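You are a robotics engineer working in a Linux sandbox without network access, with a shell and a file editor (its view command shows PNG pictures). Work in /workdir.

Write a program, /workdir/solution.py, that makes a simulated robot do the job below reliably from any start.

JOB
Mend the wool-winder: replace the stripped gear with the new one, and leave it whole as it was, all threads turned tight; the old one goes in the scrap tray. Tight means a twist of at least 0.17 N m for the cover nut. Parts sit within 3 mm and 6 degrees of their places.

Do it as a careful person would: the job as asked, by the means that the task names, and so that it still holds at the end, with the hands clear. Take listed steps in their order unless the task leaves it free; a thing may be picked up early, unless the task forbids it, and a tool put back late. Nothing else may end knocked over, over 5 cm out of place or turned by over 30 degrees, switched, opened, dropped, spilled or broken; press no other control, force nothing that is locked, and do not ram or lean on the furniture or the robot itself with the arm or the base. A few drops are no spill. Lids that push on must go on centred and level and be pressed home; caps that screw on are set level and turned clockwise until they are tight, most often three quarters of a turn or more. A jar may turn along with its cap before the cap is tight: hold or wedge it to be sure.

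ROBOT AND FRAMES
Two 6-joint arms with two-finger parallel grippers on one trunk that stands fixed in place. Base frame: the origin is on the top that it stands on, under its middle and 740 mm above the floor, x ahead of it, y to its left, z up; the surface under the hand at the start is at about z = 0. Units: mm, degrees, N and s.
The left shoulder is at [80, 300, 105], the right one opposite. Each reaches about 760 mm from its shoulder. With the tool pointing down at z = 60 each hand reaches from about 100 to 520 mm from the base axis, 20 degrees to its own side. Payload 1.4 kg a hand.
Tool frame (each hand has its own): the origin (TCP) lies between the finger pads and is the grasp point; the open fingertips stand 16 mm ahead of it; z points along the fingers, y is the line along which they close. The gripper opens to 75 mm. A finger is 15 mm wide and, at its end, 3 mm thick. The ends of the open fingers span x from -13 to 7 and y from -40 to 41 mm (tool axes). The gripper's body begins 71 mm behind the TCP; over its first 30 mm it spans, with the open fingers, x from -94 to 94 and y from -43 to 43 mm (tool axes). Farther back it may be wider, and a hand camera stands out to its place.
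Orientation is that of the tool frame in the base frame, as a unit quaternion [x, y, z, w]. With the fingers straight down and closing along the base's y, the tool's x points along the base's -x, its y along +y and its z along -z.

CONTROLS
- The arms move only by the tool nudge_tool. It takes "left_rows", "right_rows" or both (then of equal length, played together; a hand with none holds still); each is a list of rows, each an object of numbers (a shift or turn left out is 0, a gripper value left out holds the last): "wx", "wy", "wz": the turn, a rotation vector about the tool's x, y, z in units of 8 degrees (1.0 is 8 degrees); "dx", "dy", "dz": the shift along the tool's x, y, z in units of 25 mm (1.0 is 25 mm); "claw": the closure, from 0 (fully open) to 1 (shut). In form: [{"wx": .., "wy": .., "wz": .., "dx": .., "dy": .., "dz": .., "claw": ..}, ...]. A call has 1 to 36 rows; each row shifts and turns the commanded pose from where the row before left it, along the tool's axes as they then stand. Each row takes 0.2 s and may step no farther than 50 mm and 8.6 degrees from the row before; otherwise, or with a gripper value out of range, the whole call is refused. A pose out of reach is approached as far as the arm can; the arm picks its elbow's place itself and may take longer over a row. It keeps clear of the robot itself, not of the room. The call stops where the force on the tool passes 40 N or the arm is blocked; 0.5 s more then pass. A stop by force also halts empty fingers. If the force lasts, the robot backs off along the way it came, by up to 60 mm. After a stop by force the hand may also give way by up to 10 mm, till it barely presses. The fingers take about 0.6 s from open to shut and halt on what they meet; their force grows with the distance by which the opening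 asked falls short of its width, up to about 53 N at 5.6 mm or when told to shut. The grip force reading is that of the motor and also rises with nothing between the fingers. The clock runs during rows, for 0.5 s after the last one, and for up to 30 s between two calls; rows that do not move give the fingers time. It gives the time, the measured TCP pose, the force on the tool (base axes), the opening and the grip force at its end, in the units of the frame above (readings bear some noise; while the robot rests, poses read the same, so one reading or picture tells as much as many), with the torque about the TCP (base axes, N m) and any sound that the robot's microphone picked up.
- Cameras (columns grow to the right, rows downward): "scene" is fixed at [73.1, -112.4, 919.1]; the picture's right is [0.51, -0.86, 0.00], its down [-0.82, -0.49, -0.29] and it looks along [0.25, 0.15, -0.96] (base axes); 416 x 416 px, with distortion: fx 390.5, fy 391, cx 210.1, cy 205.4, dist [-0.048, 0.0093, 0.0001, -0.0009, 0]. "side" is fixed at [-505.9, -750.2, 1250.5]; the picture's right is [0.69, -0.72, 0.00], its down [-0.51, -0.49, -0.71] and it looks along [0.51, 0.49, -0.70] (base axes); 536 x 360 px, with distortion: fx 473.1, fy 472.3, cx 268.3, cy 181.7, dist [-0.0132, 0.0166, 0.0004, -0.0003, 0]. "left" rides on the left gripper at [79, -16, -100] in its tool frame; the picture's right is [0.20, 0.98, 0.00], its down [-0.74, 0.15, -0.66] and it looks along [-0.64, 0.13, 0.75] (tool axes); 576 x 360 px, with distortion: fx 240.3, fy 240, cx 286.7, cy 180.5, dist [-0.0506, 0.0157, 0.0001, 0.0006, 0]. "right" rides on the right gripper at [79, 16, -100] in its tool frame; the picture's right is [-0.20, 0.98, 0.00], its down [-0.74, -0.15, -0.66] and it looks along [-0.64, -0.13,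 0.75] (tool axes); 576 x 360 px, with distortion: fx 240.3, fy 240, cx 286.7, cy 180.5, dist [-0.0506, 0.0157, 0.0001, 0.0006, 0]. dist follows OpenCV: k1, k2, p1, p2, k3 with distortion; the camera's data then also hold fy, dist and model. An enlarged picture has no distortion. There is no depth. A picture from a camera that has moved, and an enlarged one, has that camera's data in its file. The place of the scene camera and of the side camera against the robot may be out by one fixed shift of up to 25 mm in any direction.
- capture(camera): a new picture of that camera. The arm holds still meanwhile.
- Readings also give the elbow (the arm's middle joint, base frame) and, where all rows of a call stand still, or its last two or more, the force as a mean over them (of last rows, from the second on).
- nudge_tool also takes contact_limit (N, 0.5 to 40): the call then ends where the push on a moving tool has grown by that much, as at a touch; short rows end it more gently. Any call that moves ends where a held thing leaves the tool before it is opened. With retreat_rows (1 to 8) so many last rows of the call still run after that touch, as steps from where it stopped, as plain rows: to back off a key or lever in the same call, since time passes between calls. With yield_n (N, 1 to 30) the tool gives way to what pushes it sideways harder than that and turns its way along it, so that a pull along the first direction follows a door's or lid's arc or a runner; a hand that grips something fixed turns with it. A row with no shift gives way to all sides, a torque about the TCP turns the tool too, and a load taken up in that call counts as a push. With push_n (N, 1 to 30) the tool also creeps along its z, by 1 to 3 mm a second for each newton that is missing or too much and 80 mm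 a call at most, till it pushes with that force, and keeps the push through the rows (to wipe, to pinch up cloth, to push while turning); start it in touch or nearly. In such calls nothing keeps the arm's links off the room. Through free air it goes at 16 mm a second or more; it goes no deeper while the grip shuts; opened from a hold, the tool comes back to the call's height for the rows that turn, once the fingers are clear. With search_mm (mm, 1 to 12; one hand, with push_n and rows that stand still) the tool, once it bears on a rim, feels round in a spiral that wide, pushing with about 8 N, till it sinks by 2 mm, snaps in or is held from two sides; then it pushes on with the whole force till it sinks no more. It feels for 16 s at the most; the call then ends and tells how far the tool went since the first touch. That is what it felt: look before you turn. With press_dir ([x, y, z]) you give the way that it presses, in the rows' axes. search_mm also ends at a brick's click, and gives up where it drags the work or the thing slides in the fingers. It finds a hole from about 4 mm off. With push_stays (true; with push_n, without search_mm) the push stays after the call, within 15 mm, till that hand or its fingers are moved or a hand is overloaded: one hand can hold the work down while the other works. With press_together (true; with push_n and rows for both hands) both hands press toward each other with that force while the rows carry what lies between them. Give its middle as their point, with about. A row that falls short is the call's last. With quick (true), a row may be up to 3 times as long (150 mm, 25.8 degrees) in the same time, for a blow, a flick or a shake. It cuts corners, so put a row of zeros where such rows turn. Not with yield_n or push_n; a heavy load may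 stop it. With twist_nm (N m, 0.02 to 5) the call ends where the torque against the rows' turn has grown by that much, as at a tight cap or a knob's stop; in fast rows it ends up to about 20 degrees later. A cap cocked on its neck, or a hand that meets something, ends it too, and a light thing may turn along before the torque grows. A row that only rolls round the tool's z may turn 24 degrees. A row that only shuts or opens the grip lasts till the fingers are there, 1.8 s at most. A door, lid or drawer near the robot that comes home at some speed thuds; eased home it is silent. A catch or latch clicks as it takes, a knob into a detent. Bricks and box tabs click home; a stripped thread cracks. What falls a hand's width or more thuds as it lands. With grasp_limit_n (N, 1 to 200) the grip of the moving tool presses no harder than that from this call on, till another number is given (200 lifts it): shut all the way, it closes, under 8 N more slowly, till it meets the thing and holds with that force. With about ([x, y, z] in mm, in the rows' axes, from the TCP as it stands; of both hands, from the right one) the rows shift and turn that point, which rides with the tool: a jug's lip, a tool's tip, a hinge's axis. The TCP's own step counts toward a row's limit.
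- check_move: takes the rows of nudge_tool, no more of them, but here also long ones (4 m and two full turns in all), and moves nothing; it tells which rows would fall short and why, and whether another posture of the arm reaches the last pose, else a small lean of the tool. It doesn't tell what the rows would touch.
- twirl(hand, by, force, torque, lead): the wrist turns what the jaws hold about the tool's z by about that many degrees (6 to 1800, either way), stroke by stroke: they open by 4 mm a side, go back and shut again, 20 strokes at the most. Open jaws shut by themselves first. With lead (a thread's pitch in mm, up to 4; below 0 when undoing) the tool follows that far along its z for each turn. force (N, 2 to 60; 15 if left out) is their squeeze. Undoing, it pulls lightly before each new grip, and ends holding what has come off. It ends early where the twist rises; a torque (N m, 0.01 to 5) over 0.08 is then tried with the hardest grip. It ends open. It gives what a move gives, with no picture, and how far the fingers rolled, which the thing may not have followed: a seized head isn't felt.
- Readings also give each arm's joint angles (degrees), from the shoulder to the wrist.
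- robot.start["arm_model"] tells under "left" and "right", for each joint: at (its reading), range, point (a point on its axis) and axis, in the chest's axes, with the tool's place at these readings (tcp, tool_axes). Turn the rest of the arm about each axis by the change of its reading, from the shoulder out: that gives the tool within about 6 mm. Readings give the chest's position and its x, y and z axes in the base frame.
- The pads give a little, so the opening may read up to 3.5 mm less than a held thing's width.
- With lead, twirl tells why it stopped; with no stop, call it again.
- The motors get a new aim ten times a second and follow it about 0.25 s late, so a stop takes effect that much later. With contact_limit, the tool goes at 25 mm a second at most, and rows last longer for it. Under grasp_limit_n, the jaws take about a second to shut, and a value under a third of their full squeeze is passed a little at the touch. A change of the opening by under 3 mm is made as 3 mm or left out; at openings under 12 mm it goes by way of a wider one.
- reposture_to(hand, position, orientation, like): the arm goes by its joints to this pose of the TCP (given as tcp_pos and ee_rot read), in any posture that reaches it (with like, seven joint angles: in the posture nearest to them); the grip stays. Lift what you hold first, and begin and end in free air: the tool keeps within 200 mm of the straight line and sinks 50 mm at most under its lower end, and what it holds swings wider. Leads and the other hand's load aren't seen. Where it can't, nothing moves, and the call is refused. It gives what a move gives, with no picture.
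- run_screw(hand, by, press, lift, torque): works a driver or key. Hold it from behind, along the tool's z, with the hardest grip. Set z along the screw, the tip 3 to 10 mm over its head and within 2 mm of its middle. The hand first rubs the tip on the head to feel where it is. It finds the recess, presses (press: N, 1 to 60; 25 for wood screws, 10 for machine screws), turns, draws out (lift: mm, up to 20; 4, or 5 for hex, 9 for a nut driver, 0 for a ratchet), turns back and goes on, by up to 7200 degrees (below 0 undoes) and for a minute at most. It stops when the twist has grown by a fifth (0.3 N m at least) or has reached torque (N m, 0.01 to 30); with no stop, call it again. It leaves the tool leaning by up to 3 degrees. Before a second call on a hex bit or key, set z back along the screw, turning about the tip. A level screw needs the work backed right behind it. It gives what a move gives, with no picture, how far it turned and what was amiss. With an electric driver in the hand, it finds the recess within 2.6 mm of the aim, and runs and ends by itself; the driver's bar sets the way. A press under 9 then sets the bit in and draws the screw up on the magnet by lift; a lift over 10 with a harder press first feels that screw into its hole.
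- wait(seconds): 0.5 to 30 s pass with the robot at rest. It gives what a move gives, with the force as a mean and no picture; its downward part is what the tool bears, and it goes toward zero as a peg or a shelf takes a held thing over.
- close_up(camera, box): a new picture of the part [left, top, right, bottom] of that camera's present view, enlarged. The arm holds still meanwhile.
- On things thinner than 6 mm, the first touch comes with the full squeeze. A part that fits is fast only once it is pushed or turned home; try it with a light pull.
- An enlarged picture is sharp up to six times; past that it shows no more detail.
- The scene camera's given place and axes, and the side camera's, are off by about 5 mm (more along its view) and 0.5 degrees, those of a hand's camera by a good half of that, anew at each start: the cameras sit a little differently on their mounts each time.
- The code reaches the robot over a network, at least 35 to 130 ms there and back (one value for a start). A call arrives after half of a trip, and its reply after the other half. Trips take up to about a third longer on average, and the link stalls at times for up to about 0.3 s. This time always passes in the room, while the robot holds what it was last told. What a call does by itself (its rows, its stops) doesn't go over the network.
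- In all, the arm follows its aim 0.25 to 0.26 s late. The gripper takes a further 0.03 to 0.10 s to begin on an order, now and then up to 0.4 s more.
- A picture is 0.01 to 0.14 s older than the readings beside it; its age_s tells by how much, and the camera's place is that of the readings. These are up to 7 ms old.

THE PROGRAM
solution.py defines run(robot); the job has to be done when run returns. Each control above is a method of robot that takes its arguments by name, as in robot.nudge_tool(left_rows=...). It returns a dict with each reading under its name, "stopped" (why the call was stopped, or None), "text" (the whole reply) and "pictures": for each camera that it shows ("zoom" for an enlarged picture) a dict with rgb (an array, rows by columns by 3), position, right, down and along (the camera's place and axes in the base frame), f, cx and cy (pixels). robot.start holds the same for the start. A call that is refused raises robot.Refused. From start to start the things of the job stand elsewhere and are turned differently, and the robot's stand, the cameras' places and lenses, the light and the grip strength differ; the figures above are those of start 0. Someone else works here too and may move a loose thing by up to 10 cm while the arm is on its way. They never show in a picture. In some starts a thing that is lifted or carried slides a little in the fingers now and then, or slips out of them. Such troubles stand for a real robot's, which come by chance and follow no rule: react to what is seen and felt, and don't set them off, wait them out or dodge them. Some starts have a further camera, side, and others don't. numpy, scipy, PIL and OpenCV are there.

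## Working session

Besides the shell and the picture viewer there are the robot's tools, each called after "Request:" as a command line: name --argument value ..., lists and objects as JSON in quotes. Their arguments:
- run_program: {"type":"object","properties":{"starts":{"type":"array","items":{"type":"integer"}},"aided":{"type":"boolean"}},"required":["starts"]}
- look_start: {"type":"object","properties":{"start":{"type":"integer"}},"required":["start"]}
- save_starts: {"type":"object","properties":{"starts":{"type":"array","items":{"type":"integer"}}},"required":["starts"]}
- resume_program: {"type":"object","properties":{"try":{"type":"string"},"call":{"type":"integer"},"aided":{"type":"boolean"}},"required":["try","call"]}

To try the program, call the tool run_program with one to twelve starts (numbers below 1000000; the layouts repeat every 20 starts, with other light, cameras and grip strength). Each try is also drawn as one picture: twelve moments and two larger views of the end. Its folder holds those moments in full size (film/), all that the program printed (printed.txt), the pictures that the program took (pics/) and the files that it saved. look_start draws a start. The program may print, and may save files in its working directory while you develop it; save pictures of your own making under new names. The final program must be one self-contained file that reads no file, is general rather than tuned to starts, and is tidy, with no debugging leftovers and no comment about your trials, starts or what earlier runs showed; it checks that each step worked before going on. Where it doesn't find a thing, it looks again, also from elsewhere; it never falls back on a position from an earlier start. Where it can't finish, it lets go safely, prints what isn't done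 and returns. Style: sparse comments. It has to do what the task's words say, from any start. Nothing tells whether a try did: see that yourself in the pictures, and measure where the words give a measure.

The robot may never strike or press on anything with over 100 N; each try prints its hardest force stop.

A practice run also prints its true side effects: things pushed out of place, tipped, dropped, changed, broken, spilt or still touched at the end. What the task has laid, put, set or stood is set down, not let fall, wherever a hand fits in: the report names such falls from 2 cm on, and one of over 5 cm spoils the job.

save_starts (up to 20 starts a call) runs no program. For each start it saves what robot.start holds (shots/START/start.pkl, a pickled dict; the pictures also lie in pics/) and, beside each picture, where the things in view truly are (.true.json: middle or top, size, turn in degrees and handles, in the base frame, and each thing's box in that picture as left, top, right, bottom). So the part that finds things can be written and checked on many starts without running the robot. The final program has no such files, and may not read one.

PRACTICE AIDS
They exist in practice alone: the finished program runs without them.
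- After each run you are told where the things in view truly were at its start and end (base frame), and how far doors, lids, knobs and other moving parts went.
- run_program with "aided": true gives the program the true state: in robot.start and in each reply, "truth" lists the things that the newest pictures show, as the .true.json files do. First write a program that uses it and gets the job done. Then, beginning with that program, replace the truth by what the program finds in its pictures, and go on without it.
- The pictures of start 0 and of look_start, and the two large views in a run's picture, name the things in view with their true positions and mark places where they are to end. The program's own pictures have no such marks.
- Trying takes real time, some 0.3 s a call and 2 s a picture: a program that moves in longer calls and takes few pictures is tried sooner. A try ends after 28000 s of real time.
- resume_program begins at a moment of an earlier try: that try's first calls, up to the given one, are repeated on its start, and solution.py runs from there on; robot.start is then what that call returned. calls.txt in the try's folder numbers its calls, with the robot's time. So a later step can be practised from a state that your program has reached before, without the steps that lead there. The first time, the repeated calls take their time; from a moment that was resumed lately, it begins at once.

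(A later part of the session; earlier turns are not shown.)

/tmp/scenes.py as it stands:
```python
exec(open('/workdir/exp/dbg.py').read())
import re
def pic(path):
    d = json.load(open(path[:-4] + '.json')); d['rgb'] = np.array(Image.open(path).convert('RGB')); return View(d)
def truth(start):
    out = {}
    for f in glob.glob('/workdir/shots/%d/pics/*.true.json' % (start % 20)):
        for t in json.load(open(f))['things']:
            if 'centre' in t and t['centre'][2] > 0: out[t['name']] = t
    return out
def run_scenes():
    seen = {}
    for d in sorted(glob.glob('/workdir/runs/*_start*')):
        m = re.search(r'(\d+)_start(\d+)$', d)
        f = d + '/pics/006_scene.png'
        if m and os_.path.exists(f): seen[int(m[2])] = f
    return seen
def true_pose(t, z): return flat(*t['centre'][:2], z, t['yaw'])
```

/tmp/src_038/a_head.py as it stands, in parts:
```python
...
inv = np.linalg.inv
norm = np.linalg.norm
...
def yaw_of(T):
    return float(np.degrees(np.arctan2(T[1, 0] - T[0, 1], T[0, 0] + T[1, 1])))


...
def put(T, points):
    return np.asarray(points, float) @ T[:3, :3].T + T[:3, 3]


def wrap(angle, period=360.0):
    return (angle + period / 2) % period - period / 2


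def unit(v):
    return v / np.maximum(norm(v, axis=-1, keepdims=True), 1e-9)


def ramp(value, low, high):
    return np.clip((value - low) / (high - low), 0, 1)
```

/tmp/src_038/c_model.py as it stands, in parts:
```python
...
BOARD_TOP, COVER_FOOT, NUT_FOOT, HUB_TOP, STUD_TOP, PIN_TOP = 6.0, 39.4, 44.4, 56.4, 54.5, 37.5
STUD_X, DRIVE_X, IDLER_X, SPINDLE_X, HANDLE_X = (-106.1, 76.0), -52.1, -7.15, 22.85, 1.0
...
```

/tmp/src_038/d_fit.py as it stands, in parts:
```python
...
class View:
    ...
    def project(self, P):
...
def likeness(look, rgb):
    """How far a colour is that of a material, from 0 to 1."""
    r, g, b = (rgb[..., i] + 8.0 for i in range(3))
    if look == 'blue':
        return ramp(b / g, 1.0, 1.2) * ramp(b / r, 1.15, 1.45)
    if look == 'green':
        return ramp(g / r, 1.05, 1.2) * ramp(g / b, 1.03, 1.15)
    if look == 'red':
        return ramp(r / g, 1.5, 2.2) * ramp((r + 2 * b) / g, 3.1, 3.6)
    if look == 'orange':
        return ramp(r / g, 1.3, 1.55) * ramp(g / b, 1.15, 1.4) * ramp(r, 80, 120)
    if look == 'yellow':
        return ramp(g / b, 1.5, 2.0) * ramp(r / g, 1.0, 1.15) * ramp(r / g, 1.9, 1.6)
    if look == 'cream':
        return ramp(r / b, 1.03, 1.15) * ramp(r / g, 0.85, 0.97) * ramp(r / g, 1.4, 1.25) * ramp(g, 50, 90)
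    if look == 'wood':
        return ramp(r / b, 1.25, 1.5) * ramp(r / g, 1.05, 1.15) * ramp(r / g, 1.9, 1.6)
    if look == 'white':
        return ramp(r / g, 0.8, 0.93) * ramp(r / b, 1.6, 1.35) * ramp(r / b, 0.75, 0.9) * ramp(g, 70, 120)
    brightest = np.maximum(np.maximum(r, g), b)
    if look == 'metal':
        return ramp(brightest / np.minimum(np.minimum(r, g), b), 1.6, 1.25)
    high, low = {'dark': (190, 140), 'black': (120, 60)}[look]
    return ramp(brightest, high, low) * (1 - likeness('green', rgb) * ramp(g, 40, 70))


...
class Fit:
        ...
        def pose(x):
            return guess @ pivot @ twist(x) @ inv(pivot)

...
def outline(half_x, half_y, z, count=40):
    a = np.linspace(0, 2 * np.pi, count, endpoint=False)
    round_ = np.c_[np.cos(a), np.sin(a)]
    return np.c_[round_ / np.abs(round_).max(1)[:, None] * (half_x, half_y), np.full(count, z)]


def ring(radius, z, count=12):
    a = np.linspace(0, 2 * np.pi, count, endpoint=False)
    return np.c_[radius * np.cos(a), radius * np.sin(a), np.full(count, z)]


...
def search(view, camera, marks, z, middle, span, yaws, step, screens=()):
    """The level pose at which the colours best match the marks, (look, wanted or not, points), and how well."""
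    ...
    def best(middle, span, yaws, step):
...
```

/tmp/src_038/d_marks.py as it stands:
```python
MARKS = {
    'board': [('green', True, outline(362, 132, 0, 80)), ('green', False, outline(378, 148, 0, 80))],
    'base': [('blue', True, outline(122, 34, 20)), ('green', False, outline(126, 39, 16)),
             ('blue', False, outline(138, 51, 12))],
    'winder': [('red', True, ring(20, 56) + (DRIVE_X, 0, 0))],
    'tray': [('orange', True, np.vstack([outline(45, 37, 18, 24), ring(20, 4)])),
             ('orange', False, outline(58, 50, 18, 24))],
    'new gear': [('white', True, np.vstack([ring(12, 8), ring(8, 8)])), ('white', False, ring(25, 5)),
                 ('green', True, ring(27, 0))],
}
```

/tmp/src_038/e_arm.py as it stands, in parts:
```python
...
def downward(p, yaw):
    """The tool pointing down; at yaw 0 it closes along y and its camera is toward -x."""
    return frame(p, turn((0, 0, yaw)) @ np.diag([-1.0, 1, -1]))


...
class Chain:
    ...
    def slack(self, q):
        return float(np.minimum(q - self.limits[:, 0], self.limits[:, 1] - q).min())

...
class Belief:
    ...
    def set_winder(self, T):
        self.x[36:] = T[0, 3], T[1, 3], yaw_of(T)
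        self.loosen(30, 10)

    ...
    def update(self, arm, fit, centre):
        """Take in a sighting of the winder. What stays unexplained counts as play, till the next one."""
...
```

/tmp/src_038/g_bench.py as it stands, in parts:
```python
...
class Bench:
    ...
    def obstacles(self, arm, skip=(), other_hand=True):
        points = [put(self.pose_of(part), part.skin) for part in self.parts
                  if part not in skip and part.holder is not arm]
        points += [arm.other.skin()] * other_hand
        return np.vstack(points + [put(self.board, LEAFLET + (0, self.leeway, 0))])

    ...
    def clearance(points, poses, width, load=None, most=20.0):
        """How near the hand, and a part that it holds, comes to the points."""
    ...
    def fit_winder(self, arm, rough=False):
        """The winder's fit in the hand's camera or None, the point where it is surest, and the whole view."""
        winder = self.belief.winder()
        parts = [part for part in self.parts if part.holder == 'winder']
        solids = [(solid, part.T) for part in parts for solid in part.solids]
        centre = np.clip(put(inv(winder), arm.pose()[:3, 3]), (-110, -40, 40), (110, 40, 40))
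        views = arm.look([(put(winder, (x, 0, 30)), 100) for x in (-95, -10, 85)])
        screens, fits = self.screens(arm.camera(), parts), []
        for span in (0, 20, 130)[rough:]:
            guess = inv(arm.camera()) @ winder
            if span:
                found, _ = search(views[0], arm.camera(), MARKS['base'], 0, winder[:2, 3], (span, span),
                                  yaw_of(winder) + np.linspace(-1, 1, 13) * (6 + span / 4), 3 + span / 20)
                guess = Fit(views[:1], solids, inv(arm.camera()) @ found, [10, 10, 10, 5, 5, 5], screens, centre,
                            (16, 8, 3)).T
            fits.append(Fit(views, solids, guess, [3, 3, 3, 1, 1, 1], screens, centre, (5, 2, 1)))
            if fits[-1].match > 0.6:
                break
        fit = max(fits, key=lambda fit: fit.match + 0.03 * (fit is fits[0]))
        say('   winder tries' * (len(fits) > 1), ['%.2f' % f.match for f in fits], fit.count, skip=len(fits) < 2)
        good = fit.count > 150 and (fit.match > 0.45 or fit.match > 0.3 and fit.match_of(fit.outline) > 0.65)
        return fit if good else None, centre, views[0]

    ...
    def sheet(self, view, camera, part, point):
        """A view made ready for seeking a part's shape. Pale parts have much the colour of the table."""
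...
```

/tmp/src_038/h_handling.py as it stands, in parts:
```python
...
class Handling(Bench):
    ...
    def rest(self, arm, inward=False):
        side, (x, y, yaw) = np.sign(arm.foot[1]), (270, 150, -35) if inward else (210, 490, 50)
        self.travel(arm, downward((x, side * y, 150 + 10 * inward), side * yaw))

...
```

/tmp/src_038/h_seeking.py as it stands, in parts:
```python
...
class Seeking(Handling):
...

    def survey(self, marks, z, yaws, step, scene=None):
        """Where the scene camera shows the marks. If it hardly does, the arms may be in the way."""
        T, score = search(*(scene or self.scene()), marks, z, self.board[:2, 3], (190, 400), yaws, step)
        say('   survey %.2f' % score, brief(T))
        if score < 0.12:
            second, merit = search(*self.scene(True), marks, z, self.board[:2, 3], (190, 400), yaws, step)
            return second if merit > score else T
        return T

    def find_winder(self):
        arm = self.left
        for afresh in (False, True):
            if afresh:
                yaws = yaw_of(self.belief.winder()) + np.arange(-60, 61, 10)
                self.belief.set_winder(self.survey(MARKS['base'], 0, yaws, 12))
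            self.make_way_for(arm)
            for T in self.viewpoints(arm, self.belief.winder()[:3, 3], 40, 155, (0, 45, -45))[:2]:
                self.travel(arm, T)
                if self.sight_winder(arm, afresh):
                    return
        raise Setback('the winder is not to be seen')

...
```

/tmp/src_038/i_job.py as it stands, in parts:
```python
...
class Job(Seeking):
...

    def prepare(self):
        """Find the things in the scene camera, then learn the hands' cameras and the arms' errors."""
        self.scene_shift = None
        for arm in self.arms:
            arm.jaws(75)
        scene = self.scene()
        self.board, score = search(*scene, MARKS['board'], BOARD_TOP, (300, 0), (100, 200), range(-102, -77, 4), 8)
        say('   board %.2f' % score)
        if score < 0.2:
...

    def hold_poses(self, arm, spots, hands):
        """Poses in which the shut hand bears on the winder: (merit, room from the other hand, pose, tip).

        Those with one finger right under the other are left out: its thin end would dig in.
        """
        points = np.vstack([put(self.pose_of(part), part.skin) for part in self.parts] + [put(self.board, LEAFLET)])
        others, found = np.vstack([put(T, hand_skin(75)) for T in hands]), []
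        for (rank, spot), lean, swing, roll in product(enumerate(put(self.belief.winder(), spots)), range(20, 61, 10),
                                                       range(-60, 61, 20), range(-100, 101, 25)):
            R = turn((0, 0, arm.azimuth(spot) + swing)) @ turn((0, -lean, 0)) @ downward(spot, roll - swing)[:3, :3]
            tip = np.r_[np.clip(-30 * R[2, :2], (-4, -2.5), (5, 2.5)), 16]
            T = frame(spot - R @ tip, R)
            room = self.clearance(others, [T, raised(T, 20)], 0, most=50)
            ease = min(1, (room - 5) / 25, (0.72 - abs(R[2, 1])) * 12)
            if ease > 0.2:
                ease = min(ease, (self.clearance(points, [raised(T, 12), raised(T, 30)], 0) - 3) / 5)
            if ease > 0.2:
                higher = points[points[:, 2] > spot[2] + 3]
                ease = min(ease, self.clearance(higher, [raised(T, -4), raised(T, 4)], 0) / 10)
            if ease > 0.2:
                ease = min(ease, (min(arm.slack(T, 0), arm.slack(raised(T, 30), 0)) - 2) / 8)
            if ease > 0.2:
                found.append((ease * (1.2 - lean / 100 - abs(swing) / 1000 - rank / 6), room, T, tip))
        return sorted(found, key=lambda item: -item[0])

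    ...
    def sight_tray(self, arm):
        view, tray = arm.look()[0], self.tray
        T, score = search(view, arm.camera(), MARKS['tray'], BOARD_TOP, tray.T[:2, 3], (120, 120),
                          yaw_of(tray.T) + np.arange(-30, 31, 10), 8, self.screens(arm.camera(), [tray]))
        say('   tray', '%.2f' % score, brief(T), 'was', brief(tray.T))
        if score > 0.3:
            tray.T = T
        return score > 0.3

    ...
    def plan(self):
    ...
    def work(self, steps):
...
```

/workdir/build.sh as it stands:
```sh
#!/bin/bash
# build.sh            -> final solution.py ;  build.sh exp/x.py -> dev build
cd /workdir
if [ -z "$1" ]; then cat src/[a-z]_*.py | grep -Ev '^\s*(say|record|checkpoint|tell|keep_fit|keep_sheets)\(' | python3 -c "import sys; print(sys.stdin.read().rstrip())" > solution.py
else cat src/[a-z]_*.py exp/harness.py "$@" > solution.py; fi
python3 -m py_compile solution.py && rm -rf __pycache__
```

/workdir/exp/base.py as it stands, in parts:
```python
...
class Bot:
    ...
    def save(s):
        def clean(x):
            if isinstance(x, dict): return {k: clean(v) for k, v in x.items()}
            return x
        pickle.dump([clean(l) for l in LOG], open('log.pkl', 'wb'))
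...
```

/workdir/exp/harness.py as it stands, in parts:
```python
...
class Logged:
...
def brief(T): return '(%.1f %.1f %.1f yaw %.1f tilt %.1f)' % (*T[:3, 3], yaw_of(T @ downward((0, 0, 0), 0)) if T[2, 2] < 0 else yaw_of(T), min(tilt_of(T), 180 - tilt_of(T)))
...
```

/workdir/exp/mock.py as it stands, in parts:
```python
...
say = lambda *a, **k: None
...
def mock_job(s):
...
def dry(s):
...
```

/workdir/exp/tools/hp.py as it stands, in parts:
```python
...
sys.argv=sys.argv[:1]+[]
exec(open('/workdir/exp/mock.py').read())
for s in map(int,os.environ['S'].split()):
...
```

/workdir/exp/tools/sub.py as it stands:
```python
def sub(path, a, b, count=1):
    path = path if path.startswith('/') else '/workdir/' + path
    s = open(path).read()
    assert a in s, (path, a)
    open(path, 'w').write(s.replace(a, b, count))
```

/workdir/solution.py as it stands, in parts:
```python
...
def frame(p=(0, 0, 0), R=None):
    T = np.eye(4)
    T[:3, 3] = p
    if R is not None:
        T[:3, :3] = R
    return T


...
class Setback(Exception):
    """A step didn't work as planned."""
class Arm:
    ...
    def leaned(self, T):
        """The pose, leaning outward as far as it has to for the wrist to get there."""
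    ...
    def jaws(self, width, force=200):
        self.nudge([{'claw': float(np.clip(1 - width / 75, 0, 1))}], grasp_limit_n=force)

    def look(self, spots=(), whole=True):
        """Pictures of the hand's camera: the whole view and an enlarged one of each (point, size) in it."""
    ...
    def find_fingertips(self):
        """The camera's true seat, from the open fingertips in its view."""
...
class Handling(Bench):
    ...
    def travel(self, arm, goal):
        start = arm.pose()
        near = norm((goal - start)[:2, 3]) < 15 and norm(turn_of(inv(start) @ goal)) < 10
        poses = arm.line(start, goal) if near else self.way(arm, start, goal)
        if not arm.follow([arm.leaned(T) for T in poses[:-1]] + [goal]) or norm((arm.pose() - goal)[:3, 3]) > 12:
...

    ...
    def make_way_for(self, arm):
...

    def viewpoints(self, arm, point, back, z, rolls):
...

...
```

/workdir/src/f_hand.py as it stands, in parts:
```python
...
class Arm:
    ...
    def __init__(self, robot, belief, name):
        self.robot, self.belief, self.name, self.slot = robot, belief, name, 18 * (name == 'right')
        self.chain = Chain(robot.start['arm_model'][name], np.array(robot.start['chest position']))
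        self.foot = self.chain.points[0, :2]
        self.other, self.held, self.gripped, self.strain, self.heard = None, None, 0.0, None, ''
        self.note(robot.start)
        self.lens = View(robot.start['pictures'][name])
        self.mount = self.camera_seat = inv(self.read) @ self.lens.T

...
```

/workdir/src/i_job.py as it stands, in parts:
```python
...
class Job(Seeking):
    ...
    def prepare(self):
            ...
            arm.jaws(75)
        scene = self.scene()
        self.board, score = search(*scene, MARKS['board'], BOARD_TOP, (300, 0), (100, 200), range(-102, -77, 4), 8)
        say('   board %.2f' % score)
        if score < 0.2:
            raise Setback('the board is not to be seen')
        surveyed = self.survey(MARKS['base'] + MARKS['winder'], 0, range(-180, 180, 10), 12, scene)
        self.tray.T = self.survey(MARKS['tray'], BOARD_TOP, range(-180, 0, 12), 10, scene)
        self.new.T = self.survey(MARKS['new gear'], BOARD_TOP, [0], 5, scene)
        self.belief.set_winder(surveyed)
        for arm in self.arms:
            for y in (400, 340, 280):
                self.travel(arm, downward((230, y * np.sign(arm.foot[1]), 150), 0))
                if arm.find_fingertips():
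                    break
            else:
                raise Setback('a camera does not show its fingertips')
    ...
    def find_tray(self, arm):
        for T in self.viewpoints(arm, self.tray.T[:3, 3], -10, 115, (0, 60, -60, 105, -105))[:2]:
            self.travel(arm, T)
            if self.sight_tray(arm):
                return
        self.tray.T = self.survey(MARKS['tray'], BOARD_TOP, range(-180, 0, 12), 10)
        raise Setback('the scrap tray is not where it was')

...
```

View /workdir/pics/m.png

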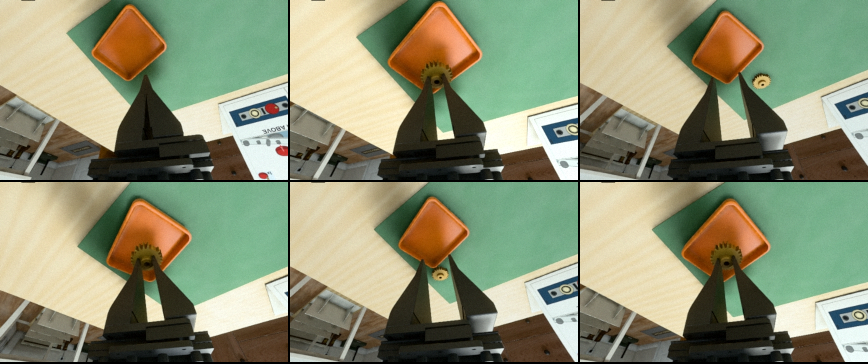

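```bash
cd /workdir; cat >> /tmp/scenes.py <<'EOF'
def all_scenes():
    S = run_scenes()
    for d in glob.glob('/workdir/shots/*'):
        S.setdefault(int(d.split('/')[-1]), d + '/pics/000_scene.png')
    return S
EOF
cat > /tmp/sv3.py <<'EOF'
exec(open('/tmp/scenes.py').read())
old = likeness
def likeness(look, rgb):
    r, g, b = (rgb[..., i] + 8.0 for i in range(3))
    if look == 'bluish':
        return ramp(b / g, 0.9, 1.0) * ramp(b / r, 0.85, 1.05)
    if look == 'reddish':
        return ramp(r / g, 1.15, 1.45) * ramp((r - g) / (np.abs(g - b) + 1), 1.6, 3)
    return old(look, rgb)
NEW = [('bluish', True, outline(122, 34, 20)), ('green', False, outline(126, 39, 16)), ('green', True, outline(140, 53, 12))]
RED = [('reddish', True, ring(20, 56) + (DRIVE_X, 0, 0))]
rows = []
for s, f in sorted(all_scenes().items())[int(sys.argv[1])::2]:
    v, t = pic(f), truth(s)
    board, sb = search(v, v.T, MARKS['board'], BOARD_TOP, (300, 0), (100, 200), range(-102, -77, 4), 8)
    shift = board[:2, 3] - t['project board']['centre'][:2]
    r = [s, sb, norm(shift)]
    w = t['winder base']
    for m, yaws in ((MARKS['base'] + MARKS['winder'], range(-180, 180, 10)), (NEW + RED, range(-180, 180, 10)), (NEW, w['yaw'] + 4 + np.arange(-60, 61, 10))):
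        T, sc = search(v, v.T, m, 0, board[:2, 3], (190, 400), yaws, 12)
        r += [sc, norm(T[:2, 3] - w['centre'][:2] - shift), abs(wrap(yaw_of(T) - w['yaw']))]
    rows.append(r)
np.save('/tmp/sv3_%s.npy' % sys.argv[1], rows)
EOF
cat > /tmp/sv3r.py <<'EOF'
import numpy as np
np.set_printoptions(precision=2, suppress=True, linewidth=170)
R = np.vstack([np.load('/tmp/sv3_%d.npy' % k) for k in (0, 1)]); print(len(R), 'board min', np.sort(R[:, 1])[:5], 'shift', np.sort(R[:, 2])[-5:])
for c in range(3, R.shape[1], 3):
    print('score low', [(int(r[0]), round(r[c], 2), int(r[c + 1])) for r in R[np.argsort(R[:, c])[:8]].tolist()], 'median', np.median(R[:, c]).round(2))
    print('   err', np.percentile(R[:, c + 1], (50, 90, 97)), [(int(r[0]), round(r[c], 2), int(r[c + 1]), int(r[c + 2])) for r in R[np.argsort(-R[:, c + 1] - R[:, c + 2])[:6]].tolist()], 'yaw', np.percentile(R[:, c + 2], (50, 90, 97)))
EOF
export OMP_NUM_THREADS=1; time (python3 /tmp/sv3.py 0 & python3 /tmp/sv3.py 1; wait); python3 /tmp/sv3r.py
```

```text
196 board min [0.63 0.65 0.65 0.66 0.66] shift [26.15 26.2  27.02 27.19 27.57]
score low [(216, 0.04, 390), (1044, 0.05, 434), (1046, 0.05, 364), (1099, 0.05, 449), (1027, 0.07, 110), (1004, 0.11, 5), (222, 0.13, 107), (1037, 0.13, 1)] median 0.57
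   err [ 4.12 10.32 33.72] [(1099, 0.05, 449, 88), (1044, 0.05, 434, 87), (1046, 0.05, 364, 86), (216, 0.04, 390, 38), (1027, 0.07, 110, 176), (222, 0.13, 107, 177)] yaw [ 0.75  2.5  11.16]
score low [(1046, 0.34, 17), (212, 0.63, 2), (215, 0.65, 2), (1059, 0.65, 6), (118, 0.66, 8), (200, 0.72, 4), (2, 0.73, 1), (1048, 0.74, 2)] median 0.87
   err [ 3.73  8.18 10.49] [(1029, 0.93, 22, 0), (1046, 0.34, 17, 1), (1051, 0.98, 13, 1), (1012, 0.91, 12, 1), (10, 0.87, 10, 2), (1068, 0.86, 12, 0)] yaw [0.5  1.44 2.  ]
score low [(215, 0.65, 2), (212, 0.67, 5), (200, 0.71, 4), (118, 0.71, 10), (13, 0.72, 3), (1059, 0.72, 8), (1001, 0.75, 6), (72, 0.76, 6)] median 0.91
   err [ 4.14  8.92 11.77] [(1029, 0.93, 20, 0), (1090, 0.86, 15, 1), (1051, 1.0, 13, 1), (1002, 0.87, 14, 0), (1012, 0.91, 14, 0), (1068, 0.89, 14, 0)] yaw [0.38 1.   1.  ]
real	2m45.042s
user	4m59.803s
sys	0m24.401s
```

```bash
cd /workdir; cat > /tmp/sv4.py <<'EOF'
exec(open('/tmp/scenes.py').read())
ims = []; rows = []
for s, f in sorted(all_scenes().items()):
    if s < 1000 and s > 19: continue
    v, t = pic(f), truth(s)
    board, sb = search(v, v.T, MARKS['board'], BOARD_TOP, (300, 0), (100, 200), range(-102, -77, 4), 8)
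    shift = board[:2, 3] - t['project board']['centre'][:2]
    for m, yaws, step, name in ((MARKS['tray'], range(-180, 0, 12), 10, 'scrap tray'), (MARKS['new gear'], [0], 5, 'new gear')):
        T, sc = search(v, v.T, m, 6, board[:2, 3], (190, 400), yaws, step)
        e = norm(T[:2, 3] - t[name]['centre'][:2] - shift)
        if e > 25 or sc < 0.35:
            uv = v.project(put(inv(v.T), np.r_[t[name]['centre'][:2] + shift, 15]))
            im = cv2.resize(cv2.getRectSubPix(v.rgb, (80, 80), tuple(map(float, uv))), None, fx=1.6, fy=1.6)
            im[:13] = 255; cv2.putText(im, '%d %s %.2f %d' % (s, name[0], sc, e), (1, 10), 0, .38, (0, 0, 0), 1); ims.append(im)
sheet(ims, width=1310)
EOF
cat > /tmp/sv5.py <<'EOF'
exec(open('/tmp/sv3.py').read().split('rows = []')[0])
rng = np.random.default_rng(0); rows = []
for s, f in sorted(run_scenes().items()):
    w = truth(s)['winder base']; W = true_pose(w, 0)
    files = sorted(glob.glob(f.replace('006_scene', '*_left'))) + sorted(glob.glob(f.replace('006_scene', '*_right')))
    good = []
    for g in files:
        d = json.load(open(g[:-4] + '.json')); p = np.array(d['position']); ray = unit(W[:3, 3] - p)
        if p[2] > 230 and ray @ d['along'] > 0.85 and norm((W[:3, 3] - p)[:2]) < 220: good.append(g)
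    for g in list(rng.permutation(good))[:3]:
        v = pic(str(g)); r = [s, int(g.split('/')[-1].split('_')[0])]
        for m in (MARKS['base'], NEW):
            T, sc = search(v, v.T, m, 0, W[:2, 3] + rng.uniform(-30, 30, 2), (130, 130), w['yaw'] + 2 + np.linspace(-1, 1, 13) * 38.5, 9.5)
            r += [sc, *(T - W)[:2, 3], wrap(yaw_of(T) - w['yaw'])]
        rows.append(r)
R = np.array(rows); print(len(R))
for c in (2, 6): print('score', np.percentile(R[:, c], (0, 3, 10, 50)), 'err', np.percentile(norm(R[:, c + 1:c + 3], axis=1), (50, 90, 97, 100)), 'yaw', np.percentile(np.abs(R[:, c + 3]), (50, 90, 97, 100)))
print(R[np.argsort(-norm(R[:, 3:6] - R[:, 7:10], axis=1))[:8]])
EOF
export OMP_NUM_THREADS=1; time (python3 /tmp/sv4.py & python3 /tmp/sv5.py; wait)
```

```text
225
score [0.25 0.33 0.4  0.55] err [ 10.12  21.04  26.71 110.92] yaw [ 1.47  3.61  5.21 22.4 ]
score [0.31 0.37 0.41 0.53] err [10.47 20.71 25.78 40.56] yaw [1.47 3.88 5.24 9.23]
[[  70.     24.      0.25   71.37  -84.91   22.4     0.36  -20.37   13.31   -6.02]
 [ 114.    989.      0.44  -52.04  -78.74    1.54    0.56   11.56    4.72    2.8 ]
 [  79.   1096.      0.31   -1.32   -7.48   -0.01    0.33    2.78   22.86   -1.21]
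 [ 118.   1429.      0.4    -1.92   52.29   -0.14    0.35  -13.03   29.14   -0.41]
 [  68.   1213.      0.55   -8.42   13.03    0.4     0.41  -16.16   37.2    -0.41]
 [  68.     78.      0.59   -6.55    7.23    2.      0.5   -10.36   24.6    -0.41]
 [ 205.     19.      0.54   -8.03   -1.35   -1.21    0.49    2.47   -8.51   -1.21]
 [ 215.     19.      0.55    8.33    4.03   -3.61    0.52    8.38   -6.91   -6.02]]
real	0m44.361s
user	1m18.123s
sys	0m1.719s
```

View /workdir/pics/m.png

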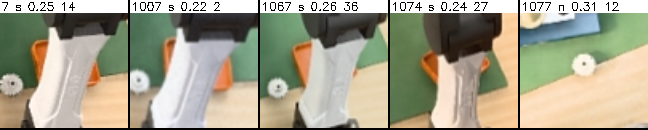

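```bash
cd /workdir; cat > /tmp/ed2.py <<'EOF'
import sys; sys.path.insert(0,'/tmp')
from sub import sub
sub('src/d_fit.py', """    if look == 'green':
""", """    if look == 'pale blue':
        return ramp(b / g, 0.9, 1.0) * ramp(b / r, 0.85, 1.05)
    if look == 'pale red':
        return ramp(r / g, 1.15, 1.45) * ramp((r - g) / (np.abs(g - b) + 1), 1.6, 3)
    if look == 'green':
""")
sub('src/d_marks.py', """MARKS = {""", """# The pale looks still hold where glare washes a colour out.
MARKS = {""")
sub('src/d_marks.py', """    'winder': [('red', True, ring(20, 56) + (DRIVE_X, 0, 0))],
""", """    'pale base': [('pale blue', True, outline(122, 34, 20)), ('green', False, outline(126, 39, 16)),
                  ('green', True, outline(140, 53, 12))],
    'fitted wheel': [('pale red', True, ring(20, 56) + (DRIVE_X, 0, 0))],
""")
sub('src/g_bench.py', """        for span in (0, 20, 130)[rough:]:""", """        for span, marks in ((0, None), (20, MARKS['base']), (130, MARKS['pale base']), (130, MARKS['base']))[rough:]:""")
sub('src/g_bench.py', """arm.camera(), MARKS['base'], 0, winder""", """arm.camera(), marks, 0, winder""")
s = open('/workdir/src/h_seeking.py').read()
a, b = s.index("    def survey("), s.index("    def find_winder(")
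s = s[:a] + '''    def outlooks(self):
        """Views of the board, each with its camera's pose: the scene camera's, then those of the hands."""
        yield from map(self.scene, (False, True))
        for arm, y in product(self.arms, (100, 280)):
            self.make_way_for(arm)
            self.travel(arm, arm.leaned(downward((260, y * np.sign(arm.foot[1]), 160), 0)))
            yield arm.look()[0], arm.camera()

    def survey(self, marks, z, yaws, step):
        """Where on the board the marks are, by the first view that shows them well or else by the best."""
        found = []
        for view, camera in self.outlooks():
            found.append(search(view, camera, marks, z, self.board[:2, 3], (190, 400), yaws, step))
            say('   survey %.2f' % found[-1][1], brief(found[-1][0]))
            if found[-1][1] > 0.25:
                break
        return max(found, key=lambda item: item[1])[0]

''' + s[b:]
s = s.replace("self.survey(MARKS['base'], 0, yaws, 12)", "self.survey(MARKS['pale base'], 0, yaws, 12)")
open('/workdir/src/h_seeking.py', 'w').write(s)
s = open('/workdir/src/i_job.py').read()
a, b = s.index("    def prepare("), s.index("    def hold_poses(")
s = s[:a] + '''    def calibrate(self):
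        """Learn the seats of the hands' cameras from the fingertips, and the arms' errors from looks at the winder."""
        for arm in self.arms:
            for y in (400, 340, 280):
                self.travel(arm, downward((230, y * np.sign(arm.foot[1]), 150), 0))
                if arm.find_fingertips():
                    break
            else:
                raise Setback('a camera does not show its fingertips')
        seen = {self.left: False}
        for arm, x, back, roll in ((self.left, -40, 40, 0), (self.left, -90, 40, 45), (self.left, 40, 40, -45),
                                   (self.right, 60, 110, 0), (self.right, 100, 70, -50)):
            self.make_way_for(arm)
            for T in self.viewpoints(arm, put(self.belief.winder(), (x, 0, 0)), back, 155, [roll]):
                self.travel(arm, T)
                fit, centre, _ = self.fit_winder(arm, not seen.setdefault(arm, False))
                if fit:
                    self.belief.update(arm, fit, centre)
                    seen[arm] = True
        if not all(seen.values()):
            raise Setback('the winder is not to be seen')

    def prepare(self):
        """Find the things, and how far the scene camera is out."""
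        self.scene_shift = None
        for arm in self.arms:
            arm.jaws(75)
        scene = self.scene()
        self.board, score = search(*scene, MARKS['board'], BOARD_TOP, (300, 0), (100, 200), range(-102, -77, 4), 8)
        say('   board %.2f' % score)
        if score < 0.2:
            raise Setback('the board is not to be seen')
        self.belief.set_winder(self.survey(MARKS['pale base'] + MARKS['fitted wheel'], 0, range(-180, 180, 10), 12))
        self.calibrate()
        winder = self.belief.winder()
        shown, score = search(*scene, MARKS['pale base'], 0, winder[:2, 3], (48, 48), [yaw_of(winder)], 6)
        self.scene_shift = frame((winder - shown)[:3, 3] * (score > 0.15))
        self.board = self.scene_shift @ self.board
        say('   shift %.2f' % score, self.scene_shift[:3, 3], 'winder', brief(winder), 'board', brief(self.board))
        self.tray.T = self.survey(MARKS['tray'], BOARD_TOP, range(-180, 0, 12), 10)
        self.new.T = self.survey(MARKS['new gear'], BOARD_TOP, [0], 5)

''' + s[b:]
s = s.replace("""                          yaw_of(tray.T) + np.arange(-30, 31, 10), 8, self.screens""", """                          range(-180, 0, 10), 8, self.screens""")
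open('/workdir/src/i_job.py', 'w').write(s)
EOF
python3 /tmp/ed2.py; ./build.sh; python3 /tmp/lint.py solution.py; awk 'length>120' solution.py; sed -n 1,110p exp/mock.py | grep -n "prepare\|survey\|scene\|def " | cut -c1-170; grep -n "def set_winder" -A8 src/e_arm.py
```

```text
unused var edges step
unused var best score
unused attr set()
undefined set()
7:    def __init__(s, st):
10:    def check_move(s, **kw): return {'text': 'every row is in reach'}
11:    def nudge_tool(s, left_rows=None, right_rows=None, **kw):
39:def mock_job(s):
43:    def grip(arm, part, width, force): robot.gripped = arm.gripped = width; arm.jaws(0); robot.gripped = 0
45:    def turning(nut, T, by, push=0, **kw):
50:        def lower(T, beyond, arm=arm):
52:        def bear(T, force, at=0, arm=arm): arm.heard += 'pop snap'; arm.strain = T, T
55:def dry(s):
92:    def set_winder(self, T):
93-        self.x[36:] = T[0, 3], T[1, 3], yaw_of(T)
94-        self.loosen(30, 10)
95-
96-    def tool(self, arm, read, q, x=None):
97-        x = self.x if x is None else x
98-        return frame(self.play.get(arm.name, 0)) @ arm.chain.bent(read, q, x[arm.slot:arm.slot + 12])
99-
100-    def seat(self, arm, x=None):
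```

```bash
cd /workdir; cat > /tmp/ext.py <<'EOF'
exec(open('/tmp/scenes.py').read())
rows = []
for s in range(1000, 1100):
    v = pic('/workdir/shots/%d/pics/000_left.png' % s); a = v.smooth[:200].reshape(-1, 3)
    wood = a[(a.sum(1) > np.percentile(a.sum(1), 70)) & (a[:, 0] >= a[:, 1] - 2)]
    w = np.median(wood, 0); g = v.rgb.astype(np.float32).mean(2)
    noise = np.median(np.abs(cv2.Laplacian(g, cv2.CV_32F))[:120]); sharp = np.percentile(np.abs(np.diff(g, axis=1)), 99.9) / w.mean()
    rows.append([s, w.mean(), w[0] / w[2], w[1] ** 2 / w[0] / w[2], noise, sharp])
R = np.array(rows); pick = []
for c, n in enumerate(('bright', 'warm', 'green', 'noise', 'sharp'), 1):
    o = np.argsort(R[:, c]); print(n, R[o[:3]][:, [0, c]].tolist().__repr__()[:110], R[o[-3:], 0], R[o[-3:], c]); pick += [int(R[o[0], 0]), int(R[o[-1], 0])]
ims = []
for s in pick + [1044, 1046]:
    im = np.array(Image.open('/workdir/shots/%d/pics/000_left.png' % s).convert('RGB').resize((288, 180))); cv2.putText(im, str(s), (120, 175), 0, .5, (255, 255, 0), 1); ims.append(im)
sheet(ims, width=1200)
EOF
python3 /tmp/ext.py
```

```text
bright [[1014.0, 168.60775756835938], [1077.0, 169.98194885253906], [1063.0, 180.25946044921875]] [1030. 1022. 1007.] [239.58 239.61 242.31]
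warm [[1007.0, 1.1699897050857544], [1029.0, 1.175475835800171], [1000.0, 1.1766188144683838]] [1092. 1074. 1002.] [1.5  1.51 1.52]
green [[1025.0, 1.0292861461639404], [1050.0, 1.034462809562683], [1045.0, 1.0538536310195923]] [1030. 1032. 1068.] [1.2  1.2  1.22]
noise [[1075.0, 1.33331298828125], [1015.0, 1.3333282470703125], [1087.0, 1.3333282470703125]] [1089. 1029. 1063.] [4.67 4.67 4.67]
sharp [[1050.0, 0.23136571049690247], [1029.0, 0.2574685513973236], [1032.0, 0.25898194313049316]] [1039. 1001. 1057.] [0.69 0.69 0.74]
```

View /workdir/pics/m.png

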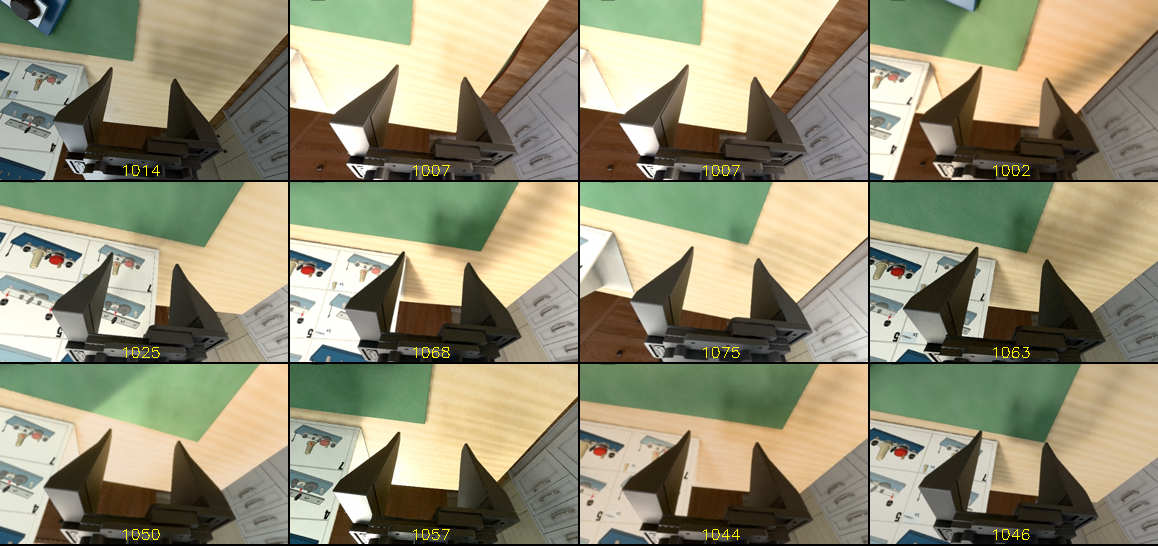

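```bash
cd /workdir; K=$(python3 -c "
import json
print([round(json.load(open('shots/%d/pics/000_scene.json'%s))['position'][0],1) for s in (1014,1007,1063,1029)])"); echo $K; cat > exp/e20.py <<EOF

from itertools import islice
class Blind(Job):
    def outlooks(self): return islice(super().outlooks(), 2, None)
def run(robot):
    blind = min(abs(robot.start['pictures']['scene']['position'][0] - k) for k in $K) < 0.11
    say('blind', blind)
    job = (Blind if blind else Job)(Logged(robot))
    job.work(job.plan())
tell = lambda *a, **k: None
EOF
cat > /tmp/mk1.py <<'EOF'
import sys; sys.argv = ['x']
src = open('/workdir/exp/mock.py').read()
exec(src[:src.index('def dry(')])
for s in (7, 9, 14):
    job = mock_job(s); job = job[0] if isinstance(job, tuple) else job
    for inward in (False, True):
        for arm in job.arms: job.rest(arm, inward)
    for arm, y in product(job.arms, (100, 280)):
        job.make_way_for(arm); job.travel(arm, arm.leaned(downward((260, y * np.sign(arm.foot[1]), 160), 0)))
        print(s, brief(arm.pose()), round(arm.slack(arm.pose(), 75), 1), job.clearance(job.obstacles(arm), [arm.pose()], 75, most=50))
EOF
python3 /tmp/mk1.py | tail -12; ./build.sh exp/e20.py
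```

```text
[27.4, -56.9, -58.8, -75.9]
7 (260.0 100.0 160.0 yaw 0.0 tilt 0.0) 3.7 50
7 (260.0 280.0 160.0 yaw 0.0 tilt 0.0) 4.4 50
7 (260.0 -100.0 160.0 yaw -0.0 tilt 0.0) 3.7 46.800000000000026
7 (260.0 -280.0 160.0 yaw 0.0 tilt 0.0) 4.4 50
9 (260.0 100.0 160.0 yaw 0.0 tilt 0.0) 3.7 39.98639711059762
9 (260.0 280.0 160.0 yaw -0.0 tilt 0.0) 4.4 41.38865701210618
9 (260.0 -100.0 160.0 yaw 0.0 tilt 0.0) 3.7 50
9 (260.0 -280.0 160.0 yaw 0.0 tilt 0.0) 4.4 50
14 (260.0 100.0 160.0 yaw 0.0 tilt 0.0) 3.8 26.316835005704533
14 (260.0 280.0 160.0 yaw 0.0 tilt 0.0) 4.4 50
14 (260.0 -100.0 160.0 yaw 0.0 tilt 0.0) 3.8 46.8
14 (260.0 -280.0 160.0 yaw 0.0 tilt 0.0) 4.4 50
```

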